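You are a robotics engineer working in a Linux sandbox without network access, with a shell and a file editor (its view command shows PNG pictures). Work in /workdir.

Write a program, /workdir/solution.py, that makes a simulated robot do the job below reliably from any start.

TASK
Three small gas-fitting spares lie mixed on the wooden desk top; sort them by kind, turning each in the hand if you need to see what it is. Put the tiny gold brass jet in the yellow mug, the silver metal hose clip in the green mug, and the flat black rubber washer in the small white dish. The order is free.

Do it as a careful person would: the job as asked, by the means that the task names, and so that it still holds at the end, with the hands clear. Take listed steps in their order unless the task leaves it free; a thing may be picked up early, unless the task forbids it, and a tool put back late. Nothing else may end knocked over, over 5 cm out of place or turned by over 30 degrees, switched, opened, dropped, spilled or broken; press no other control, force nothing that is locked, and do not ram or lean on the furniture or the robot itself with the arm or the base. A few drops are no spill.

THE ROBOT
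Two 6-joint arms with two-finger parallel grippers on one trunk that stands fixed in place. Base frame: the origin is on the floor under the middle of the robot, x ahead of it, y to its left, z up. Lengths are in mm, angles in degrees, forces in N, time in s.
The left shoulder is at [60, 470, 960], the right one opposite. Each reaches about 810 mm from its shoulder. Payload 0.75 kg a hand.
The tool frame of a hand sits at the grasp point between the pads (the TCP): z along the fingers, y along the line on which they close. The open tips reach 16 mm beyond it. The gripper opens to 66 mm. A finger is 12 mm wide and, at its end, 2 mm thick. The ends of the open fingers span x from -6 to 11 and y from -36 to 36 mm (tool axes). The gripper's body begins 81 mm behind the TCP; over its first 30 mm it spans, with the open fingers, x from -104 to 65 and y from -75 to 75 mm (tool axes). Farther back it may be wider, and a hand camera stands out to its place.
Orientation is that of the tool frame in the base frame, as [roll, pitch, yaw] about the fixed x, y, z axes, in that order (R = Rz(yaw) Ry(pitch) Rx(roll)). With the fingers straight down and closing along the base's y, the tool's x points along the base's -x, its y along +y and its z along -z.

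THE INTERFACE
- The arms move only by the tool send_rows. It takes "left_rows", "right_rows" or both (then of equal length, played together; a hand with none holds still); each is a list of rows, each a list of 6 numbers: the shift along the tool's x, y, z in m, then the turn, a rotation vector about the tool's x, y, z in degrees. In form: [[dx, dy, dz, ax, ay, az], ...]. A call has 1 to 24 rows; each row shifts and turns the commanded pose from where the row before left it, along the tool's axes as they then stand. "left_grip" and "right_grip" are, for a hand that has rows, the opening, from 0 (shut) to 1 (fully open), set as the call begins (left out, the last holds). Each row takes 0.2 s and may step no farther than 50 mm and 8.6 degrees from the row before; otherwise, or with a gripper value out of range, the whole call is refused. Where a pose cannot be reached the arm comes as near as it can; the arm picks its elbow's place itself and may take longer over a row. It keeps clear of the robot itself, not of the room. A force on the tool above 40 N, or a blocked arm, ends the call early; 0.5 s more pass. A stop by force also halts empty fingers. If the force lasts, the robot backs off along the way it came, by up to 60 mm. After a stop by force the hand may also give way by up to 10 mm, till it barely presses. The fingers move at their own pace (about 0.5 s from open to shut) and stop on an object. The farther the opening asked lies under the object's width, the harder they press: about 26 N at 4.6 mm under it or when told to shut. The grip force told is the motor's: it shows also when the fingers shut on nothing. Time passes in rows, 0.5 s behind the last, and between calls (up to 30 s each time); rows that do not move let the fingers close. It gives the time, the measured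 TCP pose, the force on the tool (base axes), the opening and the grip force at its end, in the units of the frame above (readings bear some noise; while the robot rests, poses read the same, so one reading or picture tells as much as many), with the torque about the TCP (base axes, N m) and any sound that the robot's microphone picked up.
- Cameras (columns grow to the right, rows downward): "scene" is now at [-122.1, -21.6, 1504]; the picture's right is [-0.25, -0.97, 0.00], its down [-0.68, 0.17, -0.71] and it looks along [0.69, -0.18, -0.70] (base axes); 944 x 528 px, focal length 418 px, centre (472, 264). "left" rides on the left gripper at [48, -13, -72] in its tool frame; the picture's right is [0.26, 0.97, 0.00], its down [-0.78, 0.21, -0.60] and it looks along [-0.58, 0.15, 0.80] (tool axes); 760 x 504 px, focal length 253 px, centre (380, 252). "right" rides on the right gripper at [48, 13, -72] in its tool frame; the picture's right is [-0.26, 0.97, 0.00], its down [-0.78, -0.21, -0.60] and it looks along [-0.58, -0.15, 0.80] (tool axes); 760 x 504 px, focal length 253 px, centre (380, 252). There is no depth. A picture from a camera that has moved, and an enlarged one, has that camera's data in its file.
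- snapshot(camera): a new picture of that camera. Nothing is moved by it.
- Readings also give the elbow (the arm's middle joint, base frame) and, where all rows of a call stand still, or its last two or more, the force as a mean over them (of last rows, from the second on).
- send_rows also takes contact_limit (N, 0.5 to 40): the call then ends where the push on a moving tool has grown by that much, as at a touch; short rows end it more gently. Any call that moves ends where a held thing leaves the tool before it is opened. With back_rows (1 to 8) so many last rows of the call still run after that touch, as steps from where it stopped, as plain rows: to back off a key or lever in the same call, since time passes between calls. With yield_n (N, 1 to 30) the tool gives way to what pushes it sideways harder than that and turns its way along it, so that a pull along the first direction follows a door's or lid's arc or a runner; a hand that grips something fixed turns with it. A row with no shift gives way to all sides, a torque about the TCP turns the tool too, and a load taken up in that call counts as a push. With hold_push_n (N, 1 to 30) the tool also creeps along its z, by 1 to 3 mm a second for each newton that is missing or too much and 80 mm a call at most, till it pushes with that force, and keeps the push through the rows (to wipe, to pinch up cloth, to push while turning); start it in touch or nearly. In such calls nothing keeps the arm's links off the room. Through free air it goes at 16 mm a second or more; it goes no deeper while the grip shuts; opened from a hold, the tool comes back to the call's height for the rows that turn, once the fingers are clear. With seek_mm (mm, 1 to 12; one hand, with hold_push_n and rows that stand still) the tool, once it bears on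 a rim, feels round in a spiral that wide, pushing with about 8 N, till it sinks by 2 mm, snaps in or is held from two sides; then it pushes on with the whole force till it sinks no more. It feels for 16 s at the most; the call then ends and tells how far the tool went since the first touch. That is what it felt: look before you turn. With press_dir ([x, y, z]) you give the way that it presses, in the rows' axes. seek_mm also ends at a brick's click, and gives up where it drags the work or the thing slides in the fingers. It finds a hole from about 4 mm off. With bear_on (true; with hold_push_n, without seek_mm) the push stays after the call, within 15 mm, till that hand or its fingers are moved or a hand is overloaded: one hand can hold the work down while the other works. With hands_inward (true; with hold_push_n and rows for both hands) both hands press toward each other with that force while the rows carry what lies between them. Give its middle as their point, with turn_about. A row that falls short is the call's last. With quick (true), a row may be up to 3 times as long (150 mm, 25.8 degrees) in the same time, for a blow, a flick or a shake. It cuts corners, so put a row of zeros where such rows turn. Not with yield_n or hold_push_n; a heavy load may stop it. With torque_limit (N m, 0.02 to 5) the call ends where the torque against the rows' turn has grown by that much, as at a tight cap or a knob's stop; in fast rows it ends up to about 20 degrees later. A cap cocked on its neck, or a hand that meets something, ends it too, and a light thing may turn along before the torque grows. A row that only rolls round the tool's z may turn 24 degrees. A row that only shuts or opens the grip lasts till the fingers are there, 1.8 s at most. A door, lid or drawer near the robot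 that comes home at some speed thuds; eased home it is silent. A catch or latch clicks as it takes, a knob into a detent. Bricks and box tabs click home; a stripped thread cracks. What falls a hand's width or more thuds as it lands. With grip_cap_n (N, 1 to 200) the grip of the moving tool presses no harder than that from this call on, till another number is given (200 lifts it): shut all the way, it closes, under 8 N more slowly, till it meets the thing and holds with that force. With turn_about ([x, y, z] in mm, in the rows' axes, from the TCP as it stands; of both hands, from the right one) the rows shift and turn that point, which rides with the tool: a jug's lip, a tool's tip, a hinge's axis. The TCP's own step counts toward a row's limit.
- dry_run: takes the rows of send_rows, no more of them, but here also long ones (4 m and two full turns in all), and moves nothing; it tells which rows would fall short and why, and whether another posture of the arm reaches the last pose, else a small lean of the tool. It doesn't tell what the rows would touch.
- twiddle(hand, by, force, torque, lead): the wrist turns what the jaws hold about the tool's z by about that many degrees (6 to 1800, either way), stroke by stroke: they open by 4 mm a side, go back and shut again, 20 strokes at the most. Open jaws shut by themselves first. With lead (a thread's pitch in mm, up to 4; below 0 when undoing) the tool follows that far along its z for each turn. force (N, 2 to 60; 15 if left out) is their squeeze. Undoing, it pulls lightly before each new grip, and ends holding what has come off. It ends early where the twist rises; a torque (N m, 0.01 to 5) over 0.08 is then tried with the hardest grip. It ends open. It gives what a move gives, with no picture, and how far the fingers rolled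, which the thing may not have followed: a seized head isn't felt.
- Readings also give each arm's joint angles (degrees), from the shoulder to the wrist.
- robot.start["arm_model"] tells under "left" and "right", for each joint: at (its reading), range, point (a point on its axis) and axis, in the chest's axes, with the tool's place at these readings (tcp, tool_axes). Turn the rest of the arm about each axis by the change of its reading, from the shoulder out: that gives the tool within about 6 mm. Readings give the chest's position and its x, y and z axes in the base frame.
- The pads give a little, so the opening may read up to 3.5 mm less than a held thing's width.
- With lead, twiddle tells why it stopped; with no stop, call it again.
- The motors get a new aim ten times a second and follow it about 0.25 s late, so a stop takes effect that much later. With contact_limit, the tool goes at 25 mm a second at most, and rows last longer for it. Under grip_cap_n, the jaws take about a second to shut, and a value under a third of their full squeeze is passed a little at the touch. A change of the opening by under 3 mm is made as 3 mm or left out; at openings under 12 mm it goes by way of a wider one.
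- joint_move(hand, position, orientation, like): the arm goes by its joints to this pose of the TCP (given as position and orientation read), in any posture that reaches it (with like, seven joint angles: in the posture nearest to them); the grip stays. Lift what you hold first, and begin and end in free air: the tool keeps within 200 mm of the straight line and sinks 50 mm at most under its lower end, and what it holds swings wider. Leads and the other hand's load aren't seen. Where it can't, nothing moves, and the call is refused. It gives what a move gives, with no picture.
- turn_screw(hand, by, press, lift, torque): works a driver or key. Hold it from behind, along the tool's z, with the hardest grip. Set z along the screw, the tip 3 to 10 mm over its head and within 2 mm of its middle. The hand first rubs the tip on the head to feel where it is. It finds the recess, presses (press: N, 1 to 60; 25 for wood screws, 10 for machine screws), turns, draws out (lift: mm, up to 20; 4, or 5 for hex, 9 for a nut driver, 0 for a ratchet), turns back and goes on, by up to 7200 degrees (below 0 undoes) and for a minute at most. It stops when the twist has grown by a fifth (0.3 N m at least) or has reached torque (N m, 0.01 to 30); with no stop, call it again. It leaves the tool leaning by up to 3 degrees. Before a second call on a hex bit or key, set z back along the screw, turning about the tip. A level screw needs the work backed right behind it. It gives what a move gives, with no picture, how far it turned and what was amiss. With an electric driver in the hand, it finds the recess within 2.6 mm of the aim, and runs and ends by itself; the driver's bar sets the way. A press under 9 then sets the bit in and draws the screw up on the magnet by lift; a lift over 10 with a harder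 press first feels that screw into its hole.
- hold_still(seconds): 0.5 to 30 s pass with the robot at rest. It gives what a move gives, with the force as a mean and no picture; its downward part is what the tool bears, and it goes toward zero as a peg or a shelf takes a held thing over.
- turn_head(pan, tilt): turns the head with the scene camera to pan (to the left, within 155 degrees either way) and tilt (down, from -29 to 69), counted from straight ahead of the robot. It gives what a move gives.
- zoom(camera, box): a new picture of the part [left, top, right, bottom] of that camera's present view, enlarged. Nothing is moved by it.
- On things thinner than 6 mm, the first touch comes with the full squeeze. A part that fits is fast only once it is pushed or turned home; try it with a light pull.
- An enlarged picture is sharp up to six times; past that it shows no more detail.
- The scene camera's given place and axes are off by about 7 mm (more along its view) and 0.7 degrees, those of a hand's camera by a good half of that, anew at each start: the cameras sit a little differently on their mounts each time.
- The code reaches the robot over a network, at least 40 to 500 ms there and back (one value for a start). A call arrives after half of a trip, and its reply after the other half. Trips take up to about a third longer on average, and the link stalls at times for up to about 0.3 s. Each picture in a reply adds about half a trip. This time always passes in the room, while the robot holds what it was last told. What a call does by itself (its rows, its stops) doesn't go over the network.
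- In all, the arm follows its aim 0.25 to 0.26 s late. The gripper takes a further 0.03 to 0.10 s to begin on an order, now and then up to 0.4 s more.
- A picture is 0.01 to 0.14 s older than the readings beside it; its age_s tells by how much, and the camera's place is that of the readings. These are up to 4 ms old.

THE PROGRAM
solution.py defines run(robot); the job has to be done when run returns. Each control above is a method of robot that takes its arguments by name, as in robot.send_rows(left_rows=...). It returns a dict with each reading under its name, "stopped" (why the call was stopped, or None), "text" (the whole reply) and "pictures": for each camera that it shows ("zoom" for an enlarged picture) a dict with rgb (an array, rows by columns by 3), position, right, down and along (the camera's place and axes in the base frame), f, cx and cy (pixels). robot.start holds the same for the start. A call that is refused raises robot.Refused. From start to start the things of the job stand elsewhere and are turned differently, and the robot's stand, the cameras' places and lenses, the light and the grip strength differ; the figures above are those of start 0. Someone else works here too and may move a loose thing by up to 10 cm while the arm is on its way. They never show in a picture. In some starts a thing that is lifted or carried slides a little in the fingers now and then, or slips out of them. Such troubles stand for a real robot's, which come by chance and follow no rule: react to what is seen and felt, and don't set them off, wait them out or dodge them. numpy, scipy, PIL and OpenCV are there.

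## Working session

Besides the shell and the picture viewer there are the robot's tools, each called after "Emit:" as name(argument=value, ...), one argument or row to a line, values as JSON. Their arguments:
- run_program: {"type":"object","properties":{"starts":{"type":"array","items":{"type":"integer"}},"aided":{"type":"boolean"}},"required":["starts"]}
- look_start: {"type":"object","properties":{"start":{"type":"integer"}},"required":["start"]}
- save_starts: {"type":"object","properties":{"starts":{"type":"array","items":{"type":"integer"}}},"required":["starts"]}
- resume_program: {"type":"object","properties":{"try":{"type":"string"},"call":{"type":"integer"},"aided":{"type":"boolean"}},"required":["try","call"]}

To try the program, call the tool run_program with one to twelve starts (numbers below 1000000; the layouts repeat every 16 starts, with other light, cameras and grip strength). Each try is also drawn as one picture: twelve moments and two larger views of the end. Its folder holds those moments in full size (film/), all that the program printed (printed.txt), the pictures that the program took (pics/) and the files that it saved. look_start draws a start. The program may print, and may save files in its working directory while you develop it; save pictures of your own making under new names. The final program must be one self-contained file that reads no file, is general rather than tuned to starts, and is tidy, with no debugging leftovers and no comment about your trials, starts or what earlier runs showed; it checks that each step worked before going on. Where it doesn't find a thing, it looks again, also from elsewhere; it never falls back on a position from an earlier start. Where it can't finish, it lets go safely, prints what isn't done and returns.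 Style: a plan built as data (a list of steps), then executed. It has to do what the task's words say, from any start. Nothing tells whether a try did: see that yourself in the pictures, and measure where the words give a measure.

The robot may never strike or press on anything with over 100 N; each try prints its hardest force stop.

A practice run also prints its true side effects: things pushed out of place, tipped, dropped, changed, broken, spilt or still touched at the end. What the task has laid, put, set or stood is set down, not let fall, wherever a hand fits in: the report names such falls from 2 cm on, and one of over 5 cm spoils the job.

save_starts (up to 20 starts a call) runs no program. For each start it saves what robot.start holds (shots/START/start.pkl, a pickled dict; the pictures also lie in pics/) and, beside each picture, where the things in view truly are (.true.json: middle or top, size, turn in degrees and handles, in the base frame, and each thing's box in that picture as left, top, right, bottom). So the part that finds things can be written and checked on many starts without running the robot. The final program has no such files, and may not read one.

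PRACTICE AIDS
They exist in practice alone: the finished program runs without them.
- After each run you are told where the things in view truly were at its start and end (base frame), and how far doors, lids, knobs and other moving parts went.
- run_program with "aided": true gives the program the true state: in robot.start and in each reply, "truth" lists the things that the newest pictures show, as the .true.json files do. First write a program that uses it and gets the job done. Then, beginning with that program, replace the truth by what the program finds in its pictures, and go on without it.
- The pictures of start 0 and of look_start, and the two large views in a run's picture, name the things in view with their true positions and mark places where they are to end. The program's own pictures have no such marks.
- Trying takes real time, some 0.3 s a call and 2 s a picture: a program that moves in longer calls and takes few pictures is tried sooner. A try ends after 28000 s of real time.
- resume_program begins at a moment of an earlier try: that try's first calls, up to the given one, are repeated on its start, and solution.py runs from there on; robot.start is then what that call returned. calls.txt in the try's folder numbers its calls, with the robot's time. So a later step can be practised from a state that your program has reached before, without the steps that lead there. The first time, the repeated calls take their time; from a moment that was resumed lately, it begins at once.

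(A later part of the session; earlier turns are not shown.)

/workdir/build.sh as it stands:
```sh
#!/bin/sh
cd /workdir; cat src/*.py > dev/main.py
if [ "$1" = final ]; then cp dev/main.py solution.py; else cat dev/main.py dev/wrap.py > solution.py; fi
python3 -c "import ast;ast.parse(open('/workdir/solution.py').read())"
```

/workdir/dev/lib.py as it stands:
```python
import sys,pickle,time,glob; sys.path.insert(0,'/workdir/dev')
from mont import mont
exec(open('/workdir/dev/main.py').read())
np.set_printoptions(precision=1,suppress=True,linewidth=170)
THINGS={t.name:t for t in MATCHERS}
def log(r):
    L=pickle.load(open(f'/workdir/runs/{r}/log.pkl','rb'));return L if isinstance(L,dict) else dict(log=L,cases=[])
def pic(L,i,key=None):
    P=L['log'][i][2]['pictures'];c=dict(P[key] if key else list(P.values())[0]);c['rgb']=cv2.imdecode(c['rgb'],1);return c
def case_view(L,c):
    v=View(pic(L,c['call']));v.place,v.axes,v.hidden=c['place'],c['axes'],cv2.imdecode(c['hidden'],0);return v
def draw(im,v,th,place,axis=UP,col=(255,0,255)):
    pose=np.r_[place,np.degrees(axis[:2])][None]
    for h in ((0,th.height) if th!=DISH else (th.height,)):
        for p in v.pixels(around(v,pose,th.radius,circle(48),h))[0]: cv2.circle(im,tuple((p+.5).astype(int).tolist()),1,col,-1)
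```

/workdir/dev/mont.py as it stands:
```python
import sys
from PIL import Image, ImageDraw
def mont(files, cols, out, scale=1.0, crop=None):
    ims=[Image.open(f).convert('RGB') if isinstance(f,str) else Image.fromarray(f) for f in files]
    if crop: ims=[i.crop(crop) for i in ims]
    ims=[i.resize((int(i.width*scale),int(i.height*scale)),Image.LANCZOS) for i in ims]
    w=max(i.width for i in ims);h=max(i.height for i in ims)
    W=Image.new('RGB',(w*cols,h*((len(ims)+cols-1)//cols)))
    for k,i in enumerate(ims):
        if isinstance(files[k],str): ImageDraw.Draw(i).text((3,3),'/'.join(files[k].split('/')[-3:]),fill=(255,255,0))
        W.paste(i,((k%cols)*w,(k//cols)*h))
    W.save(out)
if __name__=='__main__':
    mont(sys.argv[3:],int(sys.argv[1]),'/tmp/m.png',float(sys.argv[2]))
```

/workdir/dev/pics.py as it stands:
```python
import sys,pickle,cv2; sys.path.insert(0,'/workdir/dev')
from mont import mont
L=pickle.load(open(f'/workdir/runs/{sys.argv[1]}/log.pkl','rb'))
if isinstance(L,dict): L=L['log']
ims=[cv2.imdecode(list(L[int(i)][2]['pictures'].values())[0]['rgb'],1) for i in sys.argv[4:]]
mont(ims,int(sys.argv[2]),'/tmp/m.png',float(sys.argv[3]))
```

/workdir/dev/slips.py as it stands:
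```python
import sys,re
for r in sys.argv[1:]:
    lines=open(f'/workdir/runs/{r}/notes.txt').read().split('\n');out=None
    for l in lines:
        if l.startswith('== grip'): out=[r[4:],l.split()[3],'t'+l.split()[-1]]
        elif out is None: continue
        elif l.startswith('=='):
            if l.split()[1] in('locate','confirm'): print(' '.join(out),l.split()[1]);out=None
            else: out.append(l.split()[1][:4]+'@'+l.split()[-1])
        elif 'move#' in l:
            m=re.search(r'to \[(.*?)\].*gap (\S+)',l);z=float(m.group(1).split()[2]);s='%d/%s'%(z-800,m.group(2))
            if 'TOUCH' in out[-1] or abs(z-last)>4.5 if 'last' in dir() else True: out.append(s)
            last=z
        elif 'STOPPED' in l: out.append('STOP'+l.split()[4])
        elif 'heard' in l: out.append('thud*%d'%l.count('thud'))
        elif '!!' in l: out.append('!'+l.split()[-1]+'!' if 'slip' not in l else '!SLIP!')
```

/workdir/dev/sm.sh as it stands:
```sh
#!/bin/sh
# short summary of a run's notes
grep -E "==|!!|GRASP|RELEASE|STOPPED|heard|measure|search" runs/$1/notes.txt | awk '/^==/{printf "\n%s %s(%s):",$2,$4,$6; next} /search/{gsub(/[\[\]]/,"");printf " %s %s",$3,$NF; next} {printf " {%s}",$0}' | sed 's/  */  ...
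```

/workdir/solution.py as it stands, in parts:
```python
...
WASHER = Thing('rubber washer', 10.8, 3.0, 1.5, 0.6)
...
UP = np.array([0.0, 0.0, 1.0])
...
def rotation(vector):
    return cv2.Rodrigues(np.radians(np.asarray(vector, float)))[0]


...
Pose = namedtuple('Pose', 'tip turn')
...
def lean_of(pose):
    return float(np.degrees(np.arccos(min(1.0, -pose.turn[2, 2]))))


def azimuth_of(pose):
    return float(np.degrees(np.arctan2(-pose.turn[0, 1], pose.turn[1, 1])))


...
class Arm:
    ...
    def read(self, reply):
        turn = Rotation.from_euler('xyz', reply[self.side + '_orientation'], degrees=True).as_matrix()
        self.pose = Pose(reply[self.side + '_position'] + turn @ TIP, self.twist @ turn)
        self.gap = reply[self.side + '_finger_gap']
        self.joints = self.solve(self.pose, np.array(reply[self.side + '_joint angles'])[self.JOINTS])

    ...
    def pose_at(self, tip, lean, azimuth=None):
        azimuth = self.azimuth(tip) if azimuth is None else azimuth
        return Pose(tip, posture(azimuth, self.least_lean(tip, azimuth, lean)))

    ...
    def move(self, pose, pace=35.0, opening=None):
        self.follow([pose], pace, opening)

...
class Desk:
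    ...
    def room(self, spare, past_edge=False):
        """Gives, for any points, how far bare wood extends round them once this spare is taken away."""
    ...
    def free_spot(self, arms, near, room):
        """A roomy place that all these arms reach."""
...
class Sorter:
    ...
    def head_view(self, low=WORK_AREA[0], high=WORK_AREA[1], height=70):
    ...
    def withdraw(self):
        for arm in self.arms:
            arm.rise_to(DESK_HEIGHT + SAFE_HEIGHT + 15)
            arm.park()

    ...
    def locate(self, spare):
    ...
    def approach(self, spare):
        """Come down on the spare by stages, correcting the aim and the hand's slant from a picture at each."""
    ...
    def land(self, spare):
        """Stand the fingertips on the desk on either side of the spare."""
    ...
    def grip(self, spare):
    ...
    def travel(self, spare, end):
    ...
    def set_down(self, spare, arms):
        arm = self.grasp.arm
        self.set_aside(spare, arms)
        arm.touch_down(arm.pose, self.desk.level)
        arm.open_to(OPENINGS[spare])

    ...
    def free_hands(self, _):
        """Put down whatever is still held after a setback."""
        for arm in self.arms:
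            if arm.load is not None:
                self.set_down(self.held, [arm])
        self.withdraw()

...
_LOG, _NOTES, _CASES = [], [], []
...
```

Emit:
run_program(
  starts=[3,11,13,15,12],
  aided=true,
)

```text
start 3: the program ran to its end; ended at 163 s after 109 calls; force stops 0; side effects: none; picture: runs/013_start3/film.png
truly, at the start (base frame, mm): brass jet middle [504.0, -225.0, 806.0], turned 92.0 degrees; mug middle [587.0, -41.0, 847.0], turned 94.0 degrees; hose clip middle [493.0, -167.0, 804.0], turned 61.0 degrees; mug middle [598.0, -200.0, 847.0], turned 0.0 degrees; gas washer middle [425.0, -116.0, 801.0], turned -5.0 degrees; small dish middle [469.0, 8.0, 818.0], turned 31.0 degrees; calculator equals key middle [518.0, 152.0, 825.0], slid to -0.0 (shut 0.0, open 3.0); calculator zero key middle [516.0, 181.0, 825.0], slid to -0.0 (shut 0.0, open 3.0); calculator plus key middle [549.0, 125.0, 825.0], slid to -0.0 (shut 0.0, open 3.0); calculator nine key middle [547.0, 154.0, 825.0], slid to -0.0 (shut 0.0, open 3.0); calculator clear key middle [514.0, 209.0, 825.0], slid to -0.0 (shut 0.0, open 3.0); calculator eight key middle [545.0, 183.0, 825.0], slid to -0.0 (shut 0.0, open 3.0); calculator minus key middle [578.0, 127.0, 825.0], slid to -0.0 (shut 0.0, open 3.0); calculator seven key middle [543.0, 211.0, 825.0], slid to -0.0 (shut 0.0, open 3.0); calculator six key middle [575.0, 156.0, 825.0], slid to -0.0 (shut 0.0, open 3.0); gas receipt middle [530.0, -350.0, 800.0], its own corners [[469.0, -410.0, 800.0], [567.0, -428.0, 800.0], [591.0, -290.0, 800.0], [493.0, -272.0, 800.0]], 100% lying open
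truly, at the end (base frame, mm): mug middle [587.0, -41.0, 847.0], turned 94.0 degrees; mug middle [598.0, -200.0, 847.0], turned 0.0 degrees; gas washer middle [471.0, 12.0, 805.0], turned -6.0 degrees; small dish middle [469.0, 9.0, 818.0], turned 31.0 degrees; calculator clear key middle [514.0, 209.0, 825.0], slid to -0.0 (shut 0.0, open 3.0); calculator zero key middle [516.0, 181.0, 825.0], slid to -0.0 (shut 0.0, open 3.0); gas receipt middle [530.0, -350.0, 800.0], its own corners [[469.0, -410.0, 800.0], [567.0, -428.0, 800.0], [591.0, -290.0, 800.0], [493.0, -272.0, 800.0]], 100% lying open; calculator seven key middle [543.0, 211.0, 825.0], slid to -0.0 (shut 0.0, open 3.0); calculator equals key middle [518.0, 152.0, 825.0], slid to -0.0 (shut 0.0, open 3.0); calculator eight key middle [545.0, 183.0, 825.0], slid to -0.0 (shut 0.0, open 3.0); garlic roll middle [508.0, -541.0, 823.0]; calculator four key middle [571.0, 214.0, 825.0], slid to -0.0 (shut 0.0, open 3.0); calculator nine key middle [547.0, 154.0, 825.0], slid to -0.0 (shut 0.0, open 3.0); calculator five key middle [573.0, 185.0, 825.0], slid to -0.0 (shut 0.0, open 3.0); calculator plus key middle [549.0, 125.0, 825.0], slid to -0.0 (shut 0.0, open 3.0); calculator one key middle [600.0, 216.0, 825.0], slid to -0.0 (shut 0.0, open 3.0)
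truly, parts that move: calculator equals key slides from 0 (shut) to 3 (open) mm: -0 at the start, -0 to -0 on the way, -0 at the end; calculator zero key slides from 0 (shut) to 3 (open) mm: -0 at the start, -0 to -0 on the way, -0 at the end; calculator plus key slides from 0 (shut) to 3 (open) mm: -0 at the start, -0 to -0 on the way, -0 at the end; calculator nine key slides from 0 (shut) to 3 (open) mm: -0 at the start, -0 to -0 on the way, -0 at the end; calculator clear key slides from 0 (shut) to 3 (open) mm: -0 at the start, -0 to -0 on the way, -0 at the end; calculator eight key slides from 0 (shut) to 3 (open) mm: -0 at the start, -0 to -0 on the way, -0 at the end; calculator minus key slides from 0 (shut) to 3 (open) mm: -0 at the start, -0 to -0 on the way, -0 at the end; calculator seven key slides from 0 (shut) to 3 (open) mm: -0 at the start, -0 to -0 on the way, -0 at the end
solution.py:197: RuntimeWarning: invalid value encountered in logaddexp
  colour, blue = mug_colour(mug, warm, gold), np.logaddexp(light[..., 2], 3.5)
Done: rubber washer into the white dish
Done: brass jet into the yellow mug
Done: hose clip into the green mug
calls 109 pics 34 cpu 15

start 11: the program ran to its end; ended at 215 s after 142 calls; force stops 0; side effects: none; picture: runs/013_start11/film.png
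truly, at the start (base frame, mm): brass jet middle [560.0, -105.0, 806.0], turned 92.0 degrees; mug middle [658.0, -40.0, 847.0], turned 0.0 degrees; hose clip middle [561.0, -28.0, 804.0], turned -133.0 degrees; mug middle [648.0, -150.0, 847.0], turned 0.0 degrees; gas washer middle [500.0, 110.0, 801.0], turned 124.0 degrees; small dish middle [589.0, 61.0, 818.0], turned 84.0 degrees; calculator equals key middle [568.0, 201.0, 825.0], slid to -0.0 (shut 0.0, open 3.0); calculator zero key middle [566.0, 230.0, 825.0], slid to -0.0 (shut 0.0, open 3.0); calculator plus key middle [599.0, 175.0, 825.0], slid to -0.0 (shut 0.0, open 3.0); calculator clear key middle [564.0, 259.0, 825.0], slid to -0.0 (shut 0.0, open 3.0); calculator nine key middle [597.0, 204.0, 825.0], slid to -0.0 (shut 0.0, open 3.0); calculator eight key middle [595.0, 232.0, 825.0], slid to -0.0 (shut 0.0, open 3.0); calculator seven key middle [593.0, 261.0, 825.0], slid to -0.0 (shut 0.0, open 3.0); calculator minus key middle [628.0, 177.0, 825.0], slid to -0.0 (shut 0.0, open 3.0); calculator six key middle [626.0, 206.0, 825.0], slid to -0.0 (shut 0.0, open 3.0)
truly, at the end (base frame, mm): brass jet middle [646.0, -19.0, 812.0], turned 49.0 degrees; mug middle [658.0, -40.0, 847.0], turned 0.0 degrees; hose clip middle [632.0, -146.0, 811.0], turned -130.0 degrees; mug middle [648.0, -150.0, 847.0], turned 0.0 degrees; gas washer middle [587.0, 64.0, 805.0], turned 124.0 degrees; small dish middle [587.0, 65.0, 818.0], turned 83.0 degrees; calculator clear key middle [564.0, 259.0, 825.0], slid to -0.0 (shut 0.0, open 3.0); calculator zero key middle [566.0, 230.0, 825.0], slid to -0.0 (shut 0.0, open 3.0); garlic roll middle [558.0, -491.0, 823.0]; calculator equals key middle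 [568.0, 201.0, 825.0], slid to -0.0 (shut 0.0, open 3.0); gas receipt middle [580.0, -300.0, 800.0], its own corners [[519.0, -360.0, 800.0], [617.0, -378.0, 800.0], [641.0, -240.0, 800.0], [543.0, -222.0, 800.0]], 100% lying open; calculator seven key middle [593.0, 261.0, 825.0], slid to -0.0 (shut 0.0, open 3.0); calculator eight key middle [595.0, 232.0, 825.0], slid to -0.0 (shut 0.0, open 3.0)
truly, parts that move: calculator equals key slides from 0 (shut) to 3 (open) mm: -0 at the start, -0 to -0 on the way, -0 at the end; calculator zero key slides from 0 (shut) to 3 (open) mm: -0 at the start, -0 to -0 on the way, -0 at the end; calculator plus key slides from 0 (shut) to 3 (open) mm: -0 at the start, -0 to -0 on the way, -0 at the end; calculator clear key slides from 0 (shut) to 3 (open) mm: -0 at the start, -0 to -0 on the way, -0 at the end; calculator nine key slides from 0 (shut) to 3 (open) mm: -0 at the start, -0 to -0 on the way, -0 at the end; calculator eight key slides from 0 (shut) to 3 (open) mm: -0 at the start, -0 to -0 on the way, -0 at the end; calculator seven key slides from 0 (shut) to 3 (open) mm: -0 at the start, -0 to -0 on the way, -0 at the end; calculator minus key slides from 0 (shut) to 3 (open) mm: -0 at the start, -0 to -0 on the way, -0 at the end
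solution.py:197: RuntimeWarning: invalid value encountered in logaddexp
  colour, blue = mug_colour(mug, warm, gold), np.logaddexp(light[..., 2], 3.5)
Done: rubber washer into the white dish
Done: brass jet into the yellow mug
Done: hose clip into the green mug
calls 142 pics 39 cpu 16

start 13: the program ran to its end; ended at 423 s after 257 calls; force stops 0; side effects: none; picture: runs/013_start13/film.png
truly, at the start (base frame, mm): brass jet middle [501.0, -128.0, 806.0], turned -25.0 degrees; mug middle [608.0, -40.0, 847.0], turned 0.0 degrees; hose clip middle [430.0, -64.0, 804.0], turned 113.0 degrees; mug middle [598.0, -150.0, 847.0], turned 0.0 degrees; gas washer middle [519.0, -27.0, 801.0], turned 92.0 degrees; small dish middle [498.0, 70.0, 818.0], turned -168.0 degrees; gas receipt middle [530.0, -300.0, 800.0], its own corners [[469.0, -360.0, 800.0], [567.0, -378.0, 800.0], [591.0, -240.0, 800.0], [493.0, -222.0, 800.0]], 100% lying open; calculator equals key middle [518.0, 201.0, 825.0], slid to -0.0 (shut 0.0, open 3.0); calculator zero key middle [516.0, 230.0, 825.0], slid to -0.0 (shut 0.0, open 3.0); calculator plus key middle [549.0, 175.0, 825.0], slid to -0.0 (shut 0.0, open 3.0); calculator clear key middle [514.0, 259.0, 825.0], slid to -0.0 (shut 0.0, open 3.0); calculator nine key middle [547.0, 204.0, 825.0], slid to -0.0 (shut 0.0, open 3.0); calculator eight key middle [545.0, 232.0, 825.0], slid to -0.0 (shut 0.0, open 3.0); calculator minus key middle [578.0, 177.0, 825.0], slid to -0.0 (shut 0.0, open 3.0); calculator seven key middle [543.0, 261.0, 825.0], slid to -0.0 (shut 0.0, open 3.0); calculator six key middle [576.0, 206.0, 825.0], slid to -0.0 (shut 0.0, open 3.0)
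truly, at the end (base frame, mm): mug middle [610.0, -46.0, 847.0], turned 6.0 degrees; mug middle [598.0, -150.0, 847.0], turned 0.0 degrees; gas washer middle [576.0, 7.0, 801.0], turned 1.0 degrees; small dish middle [498.0, 70.0, 818.0], turned -168.0 degrees; calculator clear key middle [514.0, 259.0, 825.0], slid to -0.0 (shut 0.0, open 3.0); calculator zero key middle [516.0, 230.0, 825.0], slid to -0.0 (shut 0.0, open 3.0); calculator equals key middle [518.0, 201.0, 825.0], slid to -0.0 (shut 0.0, open 3.0); calculator seven key middle [543.0, 261.0, 825.0], slid to -0.0 (shut 0.0, open 3.0); garlic roll middle [508.0, -491.0, 823.0]; calculator eight key middle [545.0, 232.0, 825.0], slid to -0.0 (shut 0.0, open 3.0); gas receipt middle [530.0, -300.0, 800.0], its own corners [[469.0, -360.0, 800.0], [567.0, -378.0, 800.0], [591.0, -240.0, 800.0], [493.0, -222.0, 800.0]], 100% lying open; calculator nine key middle [547.0, 204.0, 825.0], slid to -0.0 (shut 0.0, open 3.0); calculator four key middle [571.0, 263.0, 825.0], slid to -0.0 (shut 0.0, open 3.0); calculator five key middle [574.0, 234.0, 825.0], slid to -0.0 (shut 0.0, open 3.0); calculator plus key middle [549.0, 175.0, 825.0], slid to -0.0 (shut 0.0, open 3.0); calculator six key middle [576.0, 206.0, 825.0], slid to -0.0 (shut 0.0, open 3.0)
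truly, parts that move: calculator equals key slides from 0 (shut) to 3 (open) mm: -0 at the start, -0 to -0 on the way, -0 at the end; calculator zero key slides from 0 (shut) to 3 (open) mm: -0 at the start, -0 to -0 on the way, -0 at the end; calculator plus key slides from 0 (shut) to 3 (open) mm: -0 at the start, -0 to -0 on the way, -0 at the end; calculator clear key slides from 0 (shut) to 3 (open) mm: -0 at the start, -0 to -0 on the way, -0 at the end; calculator nine key slides from 0 (shut) to 3 (open) mm: -0 at the start, -0 to -0 on the way, -0 at the end; calculator eight key slides from 0 (shut) to 3 (open) mm: -0 at the start, -0 to -0 on the way, -0 at the end; calculator minus key slides from 0 (shut) to 3 (open) mm: -0 at the start, -0 to -0 on the way, -0 at the end; calculator seven key slides from 0 (shut) to 3 (open) mm: -0 at the start, -0 to -0 on the way, -0 at the end
rubber washer: it slipped out of the fingers
solution.py:197: RuntimeWarning: invalid value encountered in logaddexp
  colour, blue = mug_colour(mug, warm, gold), np.logaddexp(light[..., 2], 3.5)
rubber washer: the hand camera does not show it
rubber washer: the hand camera does not show it
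rubber washer: the hand camera does not show it
rubber washer: the hand camera does not show it
rubber washer: the hand camera does not show it
rubber washer: the hand camera does not show it
NOT DONE: rubber washer into the white dish
Done: brass jet into the yellow mug
Done: hose clip into the green mug
calls 257 pics 86 cpu 43

start 15: the program ran to its end; ended at 196 s after 120 calls; force stops 0; side effects: none; picture: runs/013_start15/film.png
truly, at the start (base frame, mm): brass jet middle [516.0, -231.0, 806.0], turned 132.0 degrees; mug middle [575.0, -93.0, 847.0], turned -4.0 degrees; hose clip middle [467.0, -246.0, 804.0], turned -41.0 degrees; mug middle [598.0, -200.0, 847.0], turned 0.0 degrees; gas washer middle [473.0, -76.0, 801.0], turned 75.0 degrees; small dish middle [545.0, 7.0, 818.0], turned 178.0 degrees; calculator equals key middle [518.0, 151.0, 825.0], slid to -0.0 (shut 0.0, open 3.0); calculator zero key middle [516.0, 180.0, 825.0], slid to -0.0 (shut 0.0, open 3.0); calculator clear key middle [514.0, 209.0, 825.0], slid to -0.0 (shut 0.0, open 3.0); calculator plus key middle [549.0, 125.0, 825.0], slid to -0.0 (shut 0.0, open 3.0); calculator nine key middle [547.0, 154.0, 825.0], slid to -0.0 (shut 0.0, open 3.0); calculator eight key middle [545.0, 182.0, 825.0], slid to -0.0 (shut 0.0, open 3.0); calculator seven key middle [543.0, 211.0, 825.0], slid to -0.0 (shut 0.0, open 3.0); calculator minus key middle [578.0, 127.0, 825.0], slid to -0.0 (shut 0.0, open 3.0); calculator six key middle [576.0, 156.0, 825.0], slid to -0.0 (shut 0.0, open 3.0); calculator five key middle [573.0, 184.0, 825.0], slid to -0.0 (shut 0.0, open 3.0)
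truly, at the end (base frame, mm): mug middle [576.0, -93.0, 847.0], turned -5.0 degrees; hose clip middle [570.0, -173.0, 811.0], turned -17.0 degrees; mug middle [575.0, -180.0, 847.0], turned 1.0 degrees; gas washer middle [531.0, 0.0, 805.0], turned 90.0 degrees; small dish middle [536.0, 2.0, 818.0], turned 178.0 degrees; calculator clear key middle [514.0, 209.0, 825.0], slid to -0.0 (shut 0.0, open 3.0); calculator zero key middle [516.0, 180.0, 825.0], slid to -0.0 (shut 0.0, open 3.0); calculator seven key middle [543.0, 211.0, 825.0], slid to -0.0 (shut 0.0, open 3.0); gas receipt middle [530.0, -350.0, 800.0], its own corners [[469.0, -410.0, 800.0], [567.0, -428.0, 800.0], [591.0, -290.0, 800.0], [493.0, -272.0, 800.0]], 100% lying open; calculator equals key middle [518.0, 151.0, 825.0], slid to -0.0 (shut 0.0, open 3.0); calculator eight key middle [545.0, 182.0, 825.0], slid to -0.0 (shut 0.0, open 3.0); calculator four key middle [571.0, 213.0, 825.0], slid to -0.0 (shut 0.0, open 3.0); garlic roll middle [508.0, -541.0, 823.0]; calculator nine key middle [547.0, 154.0, 825.0], slid to -0.0 (shut 0.0, open 3.0); calculator five key middle [573.0, 184.0, 825.0], slid to -0.0 (shut 0.0, open 3.0); calculator plus key middle [549.0, 125.0, 825.0], slid to -0.0 (shut 0.0, open 3.0)
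truly, parts that move: calculator equals key slides from 0 (shut) to 3 (open) mm: -0 at the start, -0 to -0 on the way, -0 at the end; calculator zero key slides from 0 (shut) to 3 (open) mm: -0 at the start, -0 to -0 on the way, -0 at the end; calculator clear key slides from 0 (shut) to 3 (open) mm: -0 at the start, -0 to -0 on the way, -0 at the end; calculator plus key slides from 0 (shut) to 3 (open) mm: -0 at the start, -0 to -0 on the way, -0 at the end; calculator nine key slides from 0 (shut) to 3 (open) mm: -0 at the start, -0 to -0 on the way, -0 at the end; calculator eight key slides from 0 (shut) to 3 (open) mm: -0 at the start, -0 to -0 on the way, -0 at the end; calculator seven key slides from 0 (shut) to 3 (open) mm: -0 at the start, -0 to -0 on the way, -0 at the end; calculator minus key slides from 0 (shut) to 3 (open) mm: -0 at the start, -0 to -0 on the way, -0 at the end
rubber washer: the hand camera does not show it
brass jet: something on the desk was moved
solution.py:197: RuntimeWarning: invalid value encountered in logaddexp
  colour, blue = mug_colour(mug, warm, gold), np.logaddexp(light[..., 2], 3.5)
Done: rubber washer into the white dish
Done: brass jet into the yellow mug
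Done: hose clip into the green mug
calls 120 pics 40 cpu 21

start 12: the program ran to its end; ended at 165 s after 116 calls; force stops 0; side effects: none; picture: runs/013_start12/film.png
truly, at the start (base frame, mm): brass jet middle [514.0, -132.0, 806.0], turned -137.0 degrees; mug middle [608.0, -40.0, 847.0], turned 0.0 degrees; hose clip middle [451.0, -30.0, 804.0], turned -110.0 degrees; mug middle [636.0, -238.0, 847.0], turned -86.0 degrees; gas washer middle [422.0, 36.0, 801.0], turned 175.0 degrees; small dish middle [498.0, 73.0, 818.0], turned -97.0 degrees; calculator equals key middle [518.0, 202.0, 825.0], slid to -0.0 (shut 0.0, open 3.0); calculator zero key middle [516.0, 231.0, 825.0], slid to -0.0 (shut 0.0, open 3.0); calculator plus key middle [549.0, 175.0, 825.0], slid to -0.0 (shut 0.0, open 3.0); calculator nine key middle [547.0, 204.0, 825.0], slid to -0.0 (shut 0.0, open 3.0); calculator clear key middle [514.0, 259.0, 825.0], slid to -0.0 (shut 0.0, open 3.0); calculator eight key middle [545.0, 233.0, 825.0], slid to -0.0 (shut 0.0, open 3.0); calculator minus key middle [578.0, 177.0, 825.0], slid to -0.0 (shut 0.0, open 3.0); calculator six key middle [575.0, 206.0, 825.0], slid to -0.0 (shut 0.0, open 3.0); calculator seven key middle [543.0, 261.0, 825.0], slid to -0.0 (shut 0.0, open 3.0); calculator five key middle [573.0, 235.0, 825.0], slid to -0.0 (shut 0.0, open 3.0)
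truly, at the end (base frame, mm): brass jet middle [583.0, -51.0, 814.0], turned -164.0 degrees; mug middle [608.0, -40.0, 847.0], turned 0.0 degrees; mug middle [636.0, -238.0, 847.0], turned -86.0 degrees; gas washer middle [570.0, 59.0, 805.0], turned 141.0 degrees; small dish middle [558.0, 69.0, 818.0], turned -96.0 degrees; calculator clear key middle [514.0, 259.0, 825.0], slid to -0.0 (shut 0.0, open 3.0); calculator zero key middle [516.0, 231.0, 825.0], slid to -0.0 (shut 0.0, open 3.0); garlic roll middle [508.0, -491.0, 823.0]; calculator equals key middle [518.0, 202.0, 825.0], slid to -0.0 (shut 0.0, open 3.0); calculator seven key middle [543.0, 261.0, 825.0], slid to -0.0 (shut 0.0, open 3.0); gas receipt middle [530.0, -300.0, 800.0], its own corners [[469.0, -360.0, 800.0], [567.0, -378.0, 800.0], [591.0, -240.0, 800.0], [493.0, -222.0, 800.0]], 100% lying open; calculator eight key middle [545.0, 233.0, 825.0], slid to -0.0 (shut 0.0, open 3.0); calculator nine key middle [547.0, 204.0, 825.0], slid to -0.0 (shut 0.0, open 3.0); calculator four key middle [571.0, 264.0, 825.0], slid to -0.0 (shut 0.0, open 3.0); calculator five key middle [573.0, 235.0, 825.0], slid to -0.0 (shut 0.0, open 3.0); calculator plus key middle [549.0, 175.0, 825.0], slid to -0.0 (shut 0.0, open 3.0)
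truly, parts that move: calculator equals key slides from 0 (shut) to 3 (open) mm: -0 at the start, -0 to -0 on the way, -0 at the end; calculator zero key slides from 0 (shut) to 3 (open) mm: -0 at the start, -0 to -0 on the way, -0 at the end; calculator plus key slides from 0 (shut) to 3 (open) mm: -0 at the start, -0 to -0 on the way, -0 at the end; calculator nine key slides from 0 (shut) to 3 (open) mm: -0 at the start, -0 to -0 on the way, -0 at the end; calculator clear key slides from 0 (shut) to 3 (open) mm: -0 at the start, -0 to -0 on the way, -0 at the end; calculator eight key slides from 0 (shut) to 3 (open) mm: -0 at the start, -0 to -0 on the way, -0 at the end; calculator minus key slides from 0 (shut) to 3 (open) mm: -0 at the start, -0 to -0 on the way, -0 at the end; calculator six key slides from 0 (shut) to 3 (open) mm: -0 at the start, -0 to -0 on the way, -0 at the end
solution.py:197: RuntimeWarning: invalid value encountered in logaddexp
  colour, blue = mug_colour(mug, warm, gold), np.logaddexp(light[..., 2], 3.5)
Done: rubber washer into the white dish
Done: brass jet into the yellow mug
Done: hose clip into the green mug
calls 116 pics 36 cpu 15
```

```bash
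cd /workdir && dev/sm.sh 013_start13 | cut -c1-330 | grep -vE "jet\(|clip\(" | head -40; sed -n '/== carry rubber/,/== free/p' runs/013_start13/notes.txt | head -14 | cut -c1-220; python3 dev/slips.py 013_start13 | head
```

```text
free_hands washer(0):
locate washer(4): dish 0.94 mug 0.83 mug 0.81 washer 0.95 jet 0.75 clip 0.78 washer 0.00 { GRASP right swivel -30 lean 24 clear 16.7 handles [0, 0]}
approach washer(7): washer 0.95 washer 0.94 washer 0.94 washer 0.93 washer 0.95 washer 0.95
land washer(18): washer 0.95
grip washer(28):
carry washer(29): dish 0.80 mug 0.04 mug 0.00 { RELEASE lean 37 entry [ 0. 0. 43.5] deep [0. 0. 5.5]} { STOPPED stopped in row 8 (right hand): the held thing left the tool; the comma} {!! SETBACK it slipped out of the fingers}
inspect -(101): dish 0.94 mug 0.82 mug 0.81 washer 0.95 jet 0.28 clip 0.39
free_hands washer(104):
locate washer(104): dish 0.94 mug 0.83 mug 0.81 washer 0.95 jet 0.27 clip 0.36 { GRASP left swivel 0 lean 39 clear -11.1 handles [0, 0]}
approach washer(105): washer 0.95 washer 0.89 washer 0.88 washer 0.89 washer 0.91 washer 0.69
land washer(116): washer 0.00 {!! SETBACK the hand camera does not show it}
inspect -(126): dish 0.94 mug 0.83 mug 0.82 washer 0.95 jet 0.27 clip 0.37
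free_hands washer(129):
locate washer(129): dish 0.94 mug 0.83 mug 0.82 washer 0.95 jet 0.27 clip 0.36 { GRASP left swivel 0 lean 39 clear -11.1 handles [6, 0]}
approach washer(130): washer 0.94 washer 0.87 washer 0.88 washer 0.92 washer 0.93 washer 0.80
land washer(141): washer 0.00 {!! SETBACK the hand camera does not show it}
inspect -(153): dish 0.94 mug 0.83 mug 0.81 washer 0.94 jet 0.27 clip 0.32
free_hands washer(156):
locate washer(156): dish 0.94 mug 0.83 mug 0.81 washer 0.94 jet 0.27 clip 0.31 { GRASP left swivel 0 lean 39 clear -11.1 handles [6, 0]}
approach washer(157): washer 0.94 washer 0.90 washer 0.91 washer 0.92 washer 0.93 washer 0.90
land washer(169): washer -0.00 {!! SETBACK the hand camera does not show it}
inspect -(177): dish 0.94 mug 0.84 mug 0.82 washer 0.94 jet 0.28 clip 0.36
free_hands washer(180):
locate washer(180): dish 0.94 mug 0.83 mug 0.81 washer 0.94 jet 0.27 clip 0.34 { GRASP left swivel 0 lean 39 clear -11.1 handles [6, 0]}
approach washer(181): washer 0.94 washer 0.92 washer 0.92 washer 0.93 washer 0.94 washer 0.70
land washer(192): washer 0.00 {!! SETBACK the hand camera does not show it}
inspect -(203): dish 0.94 mug 0.84 mug 0.82 washer 0.94 jet 0.27 clip 0.36
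free_hands washer(206):
locate washer(206): dish 0.94 mug 0.84 mug 0.81 washer 0.94 jet 0.27 clip 0.34 { GRASP left swivel 0 lean 39 clear -11.1 handles [6, 0]}
approach washer(207): washer 0.94 washer 0.93 washer 0.92 washer 0.93 washer 0.94 washer 0.91
land washer(219): washer -0.00 {!! SETBACK the hand camera does not show it}
inspect -(230): dish 0.94 mug 0.83 mug 0.82 washer 0.94 jet 0.27 clip 0.35
free_hands washer(233):
locate washer(233): dish 0.94 mug 0.84 mug 0.81 washer 0.94 jet 0.28 clip 0.42 { GRASP left swivel 0 lean 39 clear -11.1 handles [6, 0]}
approach washer(234): washer 0.94 washer 0.93 washer 0.92 washer 0.93 washer 0.94 washer 0.91
land washer(246): washer -0.00 {!! SETBACK the hand camera does not show it}
inspect -(254): dish 0.94 mug 0.83 mug 0.81 washer 0.94 jet 0.28 clip 0.34
== carry rubber washer call 29 t 41.8
  [pic call 30 zoom]
  search white dish [496.5  68.9 799.5] 0.80
  search yellow mug [554.8 204.6 799.5] 0.04
  search green mug [499.4 225.9 799.5] 0.00
  RELEASE lean 37 entry [ 0.   0.  43.5] deep [0.  0.  5.5]
  move#31 r to [518.7 -30.  814.5] d [ 0.   0.  15.1] off [-0.1 -0.9 -3.8] rot [-0.  -0.1  0.2] gap 19.3 F [12.1 15.  -6.2] lag [-0.13 -2.64 -1.24 -0.01  0.82 -0.04]
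  PATH 518,-29,47 517,-24,47 517,-18,47 516,-13,47 515,-7,47 514,-2,47 513,3,47 510,14,47 508,25,47 505,35,47 502,46,47 499,57,47 496,68,49
  STOPPED stopped in row 8 (right hand): the held thing left the tool; the comma
!! SETBACK it slipped out of the fingers
== free_hands brass jet call 32 t 46.9
start13 washer t40.1 carr@41.8 14/19.3 STOP8 !SLIP! free@46.9 137/0.0 275/0.0 locate
start13 jet t86.6 carr@88.3 14/11.0 114/11.0 put@97.0 107/11.0 81/11.0 107/20.0 confirm
start13 clip t139.6 carr@141.4 14/18.4 114/18.4 put@148.9 107/18.4 69/18.4 107/27.4 confirm
```

```bash
cd /workdir/dev && cat mv.py | head -20; python3 mv.py 013_start{11,13,15,12,3}
```

```text
from lib import *
import re
for r in sys.argv[1:]:
    L=log(r)['log'];last={};steps=[(int(l.split('call')[1].split()[0]),' '.join(l.split()[1:4])) for l in open(f'/workdir/runs/{r}/notes.txt') if l.startswith('==')]
    st=lambda i:([s for c,s in steps if c<i] or ['-'])[-1]
    for i,(n,k,rep) in enumerate(L):
        for t in rep.get('truth',[]):
            nm=t['name'];c=np.array(t['centre'],float)
            if nm not in('mug','small dish','gas washer','brass jet','hose clip'):continue
            if nm=='mug': nm+=str(min((j for j in(0,1)),key=lambda j:apart(last['mug%d'%j][1],c) if 'mug%d'%j in last else 100+j))
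            if nm in last and apart(last[nm][1],c)>(15 if nm[0] in 'ms' else 25) and abs(c[2]-last[nm][1][2])<1.5 and (nm[0] in 'ms' or c[2]<807) and i-last[nm][0]<9: print(r,nm,last[nm][1][:2],'->',c[:2],'calls',last[nm][0],i,st(last[nm][0]),'|',st(i))
            last[nm]=(i,c)
013_start15 mug1 [ 598. -200.] -> [ 575. -180.] calls 13 14 locate brass jet | approach brass jet
013_start12 small dish [498.  73.] -> [559.  69.] calls 12 13 approach rubber washer | approach rubber washer
```

```bash
cd /workdir/dev && cat exp1.py | head -50; cat t16.py; python3 t16.py 010_start0 010_start9 010_start1 013_start13 2>&1 | tail -12; cat ../runs/011_start0/printed.txt | cut -c1-200 | head -30
```

```text
def _run(robot):
    s = Sorter(robot)
    for trial, (cap, swivel) in enumerate([(200, 0), (200, 15), (8, 0), (8, 15)]):
        try:
            s.free_hands(None); s.locate(WASHER)
            s.grasp = s.grasp._replace(azimuth=s.grasp.azimuth + swivel)
            s.approach(WASHER); s.land(WASHER)
            arm = s.grasp.arm
            robot.send_rows(**{arm.side + '_rows': [[0.0] * 6]}, grip_cap_n=cap)
            arm.send([[0.0] * 6] * 8, 0)
            arm.load = np.zeros((3, 3))
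            base = arm.pose
            box = [330, 190, 456, 274] if arm.side == 'left' else [304, 190, 430, 274]
            _note('TRIAL', trial, cap, arm.gap); robot.zoom(camera=arm.side, box=box)
            for k in range(8):
                arm.move(Pose(base.tip + (14 + 8 * (k % 2)) * UP + [12 * (k % 2), 0, 0], base.turn), 4)
                _note('HOLD', k, arm.gap); robot.zoom(camera=arm.side, box=box)
            above = Pose(base.tip + 8 * UP, base.turn); arm.settle(above, 3); arm.touch_down(above, 770); arm.open_to(37)
        except Setback as e:
            print(trial, e); _note('!!', e)
from lib import *
for r in sys.argv[1:]:
    L=log(r)['log'];t0=0
    for i,(n,k,rep) in enumerate(L):
        if n=='send_rows' and (k.get('left_grip')==0 or k.get('right_grip')==0): t0=rep['time_s']
        if rep.get('stopped') and 'left the tool' in rep['stopped']:
            s='left' if 'left_rows' in k else 'right'
            prev=[x[2] for x in L[:i] if s+'_position' in x[2]][-1]
            nxt=[(j,t['centre'],t['tilt']) for j,x in enumerate(L[i:i+12]) for t in x[2].get('truth',[]) if t['name']=='gas washer'][:1]
            print(r,i,'held %.1f s'%(rep['time_s']-t0),'from',prev[s+'_position'],'at',rep[s+'_position'],'rows',len(k[s+'_rows']),'gap',prev[s+'_finger_gap'],rep[s+'_finger_gap'],'grip',prev[s+'_grasp_force'],nxt)
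    print(r,'force',sorted({round(x[2]['left_grasp_force']) for x in L if 'left_grasp_force' in x[2]}))
print(rep['text'][:0], [x[2]['text'][:400] for x in L if x[2].get('stopped')][:1])
010_start0 30 held 7.6 s from [415.6, 2.5, 870.2] at [441.5, 28.5, 864.8] rows 4 gap 19.4 0.0 grip 26.0 [(0, [437.0, 31.0, 801.0], 0)]
010_start0 150 held 8.5 s from [439.4, 29.1, 868.1] at [438.5, 30.2, 866.5] rows 15 gap 19.4 0.0 grip 26.1 [(0, [489.0, -5.0, 801.0], 180)]
010_start0 232 held 12.9 s from [425.5, -5.8, 875.4] at [425.2, -7.2, 846.1] rows 8 gap 19.4 0.0 grip 26.1 [(0, [446.0, 36.0, 801.0], 0)]
010_start0 force [0, 20, 21, 26, 27]
010_start9 51 held 27.6 s from [574.2, 67.1, 948.5] at [419.4, 30.1, 955.7] rows 11 gap 19.0 0.0 grip 31.1 [(0, [141.0, -559.0, 113.0], 103)]
010_start9 force [0, 24, 25, 30, 31, 32]
010_start1 31 held 6.5 s from [468.2, 108.5, 867.2] at [474.6, 121.0, 868.8] rows 4 gap 19.2 0.0 grip 32.8 [(0, [502.0, 106.0, 801.0], 0)]
010_start1 641 held 25.2 s from [583.0, 47.6, 827.0] at [580.4, 50.9, 857.6] rows 8 gap 19.2 0.0 grip 32.8 [(0, [591.0, 44.0, 805.0], 0)]
010_start1 force [0, 1, 25, 26, 32, 33, 34]
013_start13 32 held 5.1 s from [518.7, -31.1, 828.2] at [512.3, -5.7, 864.5] rows 17 gap 19.3 0.0 grip 20.8 [(0, [576.0, 7.0, 801.0], 0)]
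013_start13 force [0]
 ['time_s: 46.9\nleft_position: [265.8, 334.9, 1088.7]\nleft_orientation: [-180.0, -0.5, 146.6]\nleft_ft_force: [0.6, 0.1, -0.5]\nleft_moment: [-0.13, -0.14, -0.04]\nleft_finger_gap: 66.1\nleft_grasp_force: 0.1\nleft_joint angles: [33.3, -20.8, 0.0, 105.7, 0.0, 95.7, -0.1]\nleft_elbow: [16.9, 498.1, 1262.0]\nright_position: [512.3, -5.7, 864.5]\nright_orientation: [178.9, 27.1, -159.7]\nright_ft_force: [6.3, 7.']
calls 214 pics 71 cpu 13
```

```bash
cd /workdir && sed -i 's/np.logaddexp(light\[..., 2\], 3.5)/np.log(np.exp(light[..., 2]) + 33)/' src/b_vision.py && cat > dev/exp2.py <<'EOF'

def _run(robot):
    s = Sorter(robot)
    for trial in range(12):
        cap = (6, 200, 6)[trial % 3]
        try:
            s.free_hands(None); s.locate(WASHER)
            s.approach(WASHER); s.land(WASHER)
            arm = s.grasp.arm
            s.grip(WASHER)
            arm.read(robot.send_rows(**{arm.side + '_rows': [[0.0] * 6] * 3}, grip_cap_n=cap))
            held = arm.gap, _LOG[-1][2][arm.side + '_grasp_force']
            spot = s.desk.free_spot([arm], np.array([470, -20, 800.0]), s.desk.room(WASHER))
            try:
                s.travel(WASHER, arm.pose_at(spot + 48 * UP, s.grasp.lean)); base = arm.pose
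                for k in range(6):
                    arm.move(Pose(base.tip + [0, 20 * (k % 2 - 0.5), 0], base.turn), 3)
                print(trial, cap, held, 'kept', arm.gap)
                s.set_down(WASHER, [arm])
            except Setback as e:
                tip, az, lean = arm.pose.tip, azimuth_of(arm.pose), lean_of(arm.pose)
                s.withdraw(); s.head_view()
                t = [t['centre'] for t in _LOG[-1][2]['truth'] if t['name'] == 'gas washer']
                print(trial, cap, held, str(e)[:9], 'h %.0f lean %.0f' % (tip[2] - 800, lean), 'fwd/left', ((t[0] - tip) @ rotation([0, 0, az]))[:2] if t else None)
            arm.read(robot.send_rows(**{arm.side + '_rows': [[0.0] * 6]}, grip_cap_n=200))
        except Setback as e:
            print(trial, e)
            if 'seen' in str(e): break
EOF
./build.sh; cat dev/exp2.py >> solution.py
```

```text
(no output)
```

Emit:
run_program(
  starts=[0,9],
  aided=true,
)

```text
start 0: the program ran to its end; ended at 982 s after 494 calls; force stops 0; side effects: none; picture: runs/014_start0/film.png
truly, at the start (base frame, mm): brass jet middle [421.0, -99.0, 806.0], turned 18.0 degrees; mug middle [608.0, -40.0, 847.0], turned 0.0 degrees; hose clip middle [421.0, -176.0, 804.0], turned 116.0 degrees; mug middle [568.0, -158.0, 847.0], turned 91.0 degrees; gas washer middle [418.0, 3.0, 801.0], turned 108.0 degrees; small dish middle [518.0, 68.0, 818.0], turned 84.0 degrees; calculator equals key middle [518.0, 201.0, 825.0], slid to -0.0 (shut 0.0, open 3.0); calculator zero key middle [516.0, 230.0, 825.0], slid to -0.0 (shut 0.0, open 3.0); calculator plus key middle [549.0, 175.0, 825.0], slid to -0.0 (shut 0.0, open 3.0); calculator clear key middle [514.0, 259.0, 825.0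], slid to -0.0 (shut 0.0, open 3.0); calculator nine key middle [547.0, 204.0, 825.0], slid to -0.0 (shut 0.0, open 3.0); gas receipt middle [530.0, -300.0, 800.0], its own corners [[469.0, -360.0, 800.0], [567.0, -378.0, 800.0], [591.0, -240.0, 800.0], [493.0, -222.0, 800.0]], 100% lying open; calculator eight key middle [545.0, 232.0, 825.0], slid to -0.0 (shut 0.0, open 3.0); calculator minus key middle [578.0, 177.0, 825.0], slid to -0.0 (shut 0.0, open 3.0); calculator seven key middle [543.0, 261.0, 825.0], slid to -0.0 (shut 0.0, open 3.0); calculator six key middle [576.0, 206.0, 825.0], slid to -0.0 (shut 0.0, open 3.0)
truly, at the end (base frame, mm): brass jet middle [421.0, -99.0, 806.0], turned 18.0 degrees; mug middle [608.0, -40.0, 847.0], turned 0.0 degrees; hose clip middle [421.0, -176.0, 804.0], turned 116.0 degrees; mug middle [568.0, -158.0, 847.0], turned 91.0 degrees; gas washer middle [415.0, 48.0, 810.0], turned -106.0 degrees; small dish middle [518.0, 68.0, 818.0], turned 84.0 degrees; calculator equals key middle [518.0, 201.0, 825.0], slid to -0.0 (shut 0.0, open 3.0); calculator plus key middle [549.0, 175.0, 825.0], slid to -0.0 (shut 0.0, open 3.0); calculator nine key middle [547.0, 204.0, 825.0], slid to -0.0 (shut 0.0, open 3.0); calculator zero key middle [516.0, 230.0, 825.0], slid to -0.0 (shut 0.0, open 3.0); calculator minus key middle [578.0, 177.0, 825.0], slid to -0.0 (shut 0.0, open 3.0); calculator eight key middle [545.0, 232.0, 825.0], slid to -0.0 (shut 0.0, open 3.0); calculator six key middle [576.0, 206.0, 825.0], slid to -0.0 (shut 0.0, open 3.0); calculator clear key middle [514.0, 259.0, 825.0], slid to -0.0 (shut 0.0, open 3.0); calculator times key middle [606.0, 179.0, 825.0], slid to -0.0 (shut 0.0, open 3.0);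 calculator five key middle [574.0, 234.0, 825.0], slid to -0.0 (shut 0.0, open 3.0)
truly, parts that move: calculator equals key slides from 0 (shut) to 3 (open) mm: -0 at the start, -0 to -0 on the way, -0 at the end; calculator zero key slides from 0 (shut) to 3 (open) mm: -0 at the start, -0 to -0 on the way, -0 at the end; calculator plus key slides from 0 (shut) to 3 (open) mm: -0 at the start, -0 to -0 on the way, -0 at the end; calculator clear key slides from 0 (shut) to 3 (open) mm: -0 at the start, -0 to -0 on the way, -0 at the end; calculator nine key slides from 0 (shut) to 3 (open) mm: -0 at the start, -0 to -0 on the way, -0 at the end; calculator eight key slides from 0 (shut) to 3 (open) mm: -0 at the start, -0 to -0 on the way, -0 at the end; calculator minus key slides from 0 (shut) to 3 (open) mm: -0 at the start, -0 to -0 on the way, -0 at the end; calculator seven key slides from 0 (shut) to 3 (open) mm: -0 at the start, -0 to -0 on the way, -0 at the end
0 the hand camera does not show it
1 200 (19.4, 26.4) kept 19.4
2 6 (19.8, 6.5) kept 19.8
3 6 (19.8, 7.0) kept 19.8
3 6 (19.8, 7.0) it slippe h 13 lean 9 fwd/left [33.   2.7]
4 200 (20.5, 25.7) kept 20.5
5 6 (21.0, 6.7) kept 21.1
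6 6 (21.0, 6.7) kept 20.8
7 200 (20.2, 26.0) kept 19.5
8 6 (20.0, 7.3) it slippe h 55 lean 10 fwd/left [ 31.  -11.2]
9 6 (20.0, 6.0) kept 19.8
10 200 (19.4, 25.5) kept 19.4
10 200 (19.4, 25.5) it slippe h 30 lean 9 fwd/left [  62.  -121.4]
11 the hand camera does not show it
calls 494 pics 102 cpu 41

start 9: the program ran to its end; ended at 886 s after 560 calls; force stops 0; side effects: none; picture: runs/014_start9/film.png
truly, at the start (base frame, mm): brass jet middle [493.0, 89.0, 806.0], turned -136.0 degrees; mug middle [608.0, -40.0, 847.0], turned 0.0 degrees; hose clip middle [492.0, -161.0, 804.0], turned 124.0 degrees; mug middle [598.0, -150.0, 847.0], turned 0.0 degrees; gas washer middle [486.0, 11.0, 801.0], turned 160.0 degrees; small dish middle [573.0, 65.0, 818.0], turned 2.0 degrees; calculator equals key middle [518.0, 201.0, 825.0], slid to -0.0 (shut 0.0, open 3.0); calculator zero key middle [516.0, 230.0, 825.0], slid to -0.0 (shut 0.0, open 3.0); calculator clear key middle [514.0, 259.0, 825.0], slid to -0.0 (shut 0.0, open 3.0); calculator plus key middle [549.0, 175.0, 825.0], slid to -0.0 (shut 0.0, open 3.0); calculator nine key middle [547.0, 204.0, 825.0], slid to -0.0 (shut 0.0, open 3.0); calculator eight key middle [545.0, 232.0, 825.0], slid to -0.0 (shut 0.0, open 3.0); calculator seven key middle [543.0, 261.0, 825.0], slid to -0.0 (shut 0.0, open 3.0); calculator minus key middle [578.0, 177.0, 825.0], slid to -0.0 (shut 0.0, open 3.0); calculator six key middle [576.0, 206.0, 825.0], slid to -0.0 (shut 0.0, open 3.0); calculator five key middle [574.0, 234.0, 825.0], slid to -0.0 (shut 0.0, open 3.0)
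truly, at the end (base frame, mm): brass jet middle [493.0, 89.0, 806.0], turned -136.0 degrees; mug middle [608.0, -40.0, 847.0], turned 0.0 degrees; hose clip middle [492.0, -161.0, 804.0], turned 124.0 degrees; mug middle [598.0, -150.0, 847.0], turned 0.0 degrees; gas washer middle [449.0, 21.0, 801.0], turned -162.0 degrees; small dish middle [573.0, 65.0, 818.0], turned 2.0 degrees; calculator plus key middle [549.0, 175.0, 825.0], slid to -0.0 (shut 0.0, open 3.0); calculator equals key middle [518.0, 201.0, 825.0], slid to -0.0 (shut 0.0, open 3.0); calculator minus key middle [578.0, 177.0, 825.0], slid to -0.0 (shut 0.0, open 3.0); calculator nine key middle [547.0, 204.0, 825.0], slid to -0.0 (shut 0.0, open 3.0); calculator zero key middle [516.0, 230.0, 825.0], slid to -0.0 (shut 0.0, open 3.0); calculator times key middle [606.0, 179.0, 825.0], slid to -0.0 (shut 0.0, open 3.0); calculator six key middle [576.0, 206.0, 825.0], slid to -0.0 (shut 0.0, open 3.0); calculator eight key middle [545.0, 232.0, 825.0], slid to -0.0 (shut 0.0, open 3.0); calculator three key middle [604.0, 208.0, 825.0], slid to -0.0 (shut 0.0, open 3.0); calculator clear key middle [514.0, 259.0, 825.0], slid to -0.0 (shut 0.0, open 3.0)
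truly, parts that move: calculator equals key slides from 0 (shut) to 3 (open) mm: -0 at the start, -0 to -0 on the way, -0 at the end; calculator zero key slides from 0 (shut) to 3 (open) mm: -0 at the start, -0 to -0 on the way, -0 at the end; calculator clear key slides from 0 (shut) to 3 (open) mm: -0 at the start, -0 to -0 on the way, -0 at the end; calculator plus key slides from 0 (shut) to 3 (open) mm: -0 at the start, -0 to -0 on the way, -0 at the end; calculator nine key slides from 0 (shut) to 3 (open) mm: -0 at the start, -0 to -0 on the way, -0 at the end; calculator eight key slides from 0 (shut) to 3 (open) mm: -0 at the start, -0 to -0 on the way, -0 at the end; calculator seven key slides from 0 (shut) to 3 (open) mm: -0 at the start, -0 to -0 on the way, -0 at the end; calculator minus key slides from 0 (shut) to 3 (open) mm: -0 at the start, -0 to -0 on the way, -0 at the end
0 6 (19.8, 7.8) kept 19.8
1 200 (19.2, 31.2) it slippe h 22 lean 12 fwd/left [32.  11.4]
2 6 (19.8, 7.9) kept 19.8
3 6 (20.0, 8.2) kept 19.8
4 the hand camera does not show it
5 6 (20.0, 8.3) kept 20.0
6 6 (19.8, 7.5) kept 19.8
7 200 (19.2, 30.3) kept 19.2
8 6 (19.8, 8.2) kept 19.8
9 6 (19.8, 7.7) kept 20.0
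10 200 (19.2, 30.4) kept 19.2
11 6 (19.8, 7.8) kept 19.8
calls 560 pics 107 cpu 40
```

```bash
cd /workdir/dev && for r in 014_start0 014_start9; do python3 - $r <<'EOF'
from lib import *
r=sys.argv[1];L=log(r)
for c in L['cases']:
    n,k,rep=L['log'][c['call']]
    t=[(t['centre'],t['tilt']) for t in rep['truth'] if t['name']=='gas washer']
    if c['thing']=='rubber washer' and (c['match']<0.85) and (k['camera']!='scene' or c['high'][0]-c['low'][0]>30): print(r,c['call'],k['camera'],'%.2f'%c['match'],c['found'],t)
EOF
done; grep -n "pic call" ../runs/014_start0/notes.txt | tail -6
```

```text
014_start0 17 left -0.00 [405.6  -9.2 800. ] [([450.0, -48.0, 801.0], 0)]
014_start0 489 scene 0.58 [420.7  50.4 800. ] [([415.0, 48.0, 810.0], 90)]
014_start0 490 scene 0.07 [ 560.7 -203.4  800. ] [([415.0, 48.0, 810.0], 90)]
014_start0 491 scene 0.68 [420.5  51.2 800. ] [([415.0, 48.0, 810.0], 90)]
014_start0 493 scene 0.58 [420.8  50.4 800. ] [([415.0, 48.0, 810.0], 90)]
014_start0 494 left 0.23 [417.2  42.  800. ] [([415.0, 48.0, 810.0], 90)]
014_start9 206 left 0.00 [430.7  -6.4 800. ] [([440.0, 57.0, 801.0], 0)]
767:  [pic call 487 zoom]
768:  [pic call 489 zoom]
776:  [pic call 490 zoom]
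778:  [pic call 491 zoom]
782:  [pic call 493 zoom]
784:  [pic call 494 zoom]
```

```bash
cd /workdir/dev && python3 pics.py 014_start0 2 0.9 489 491 494 487
```

```text
(no output)
```

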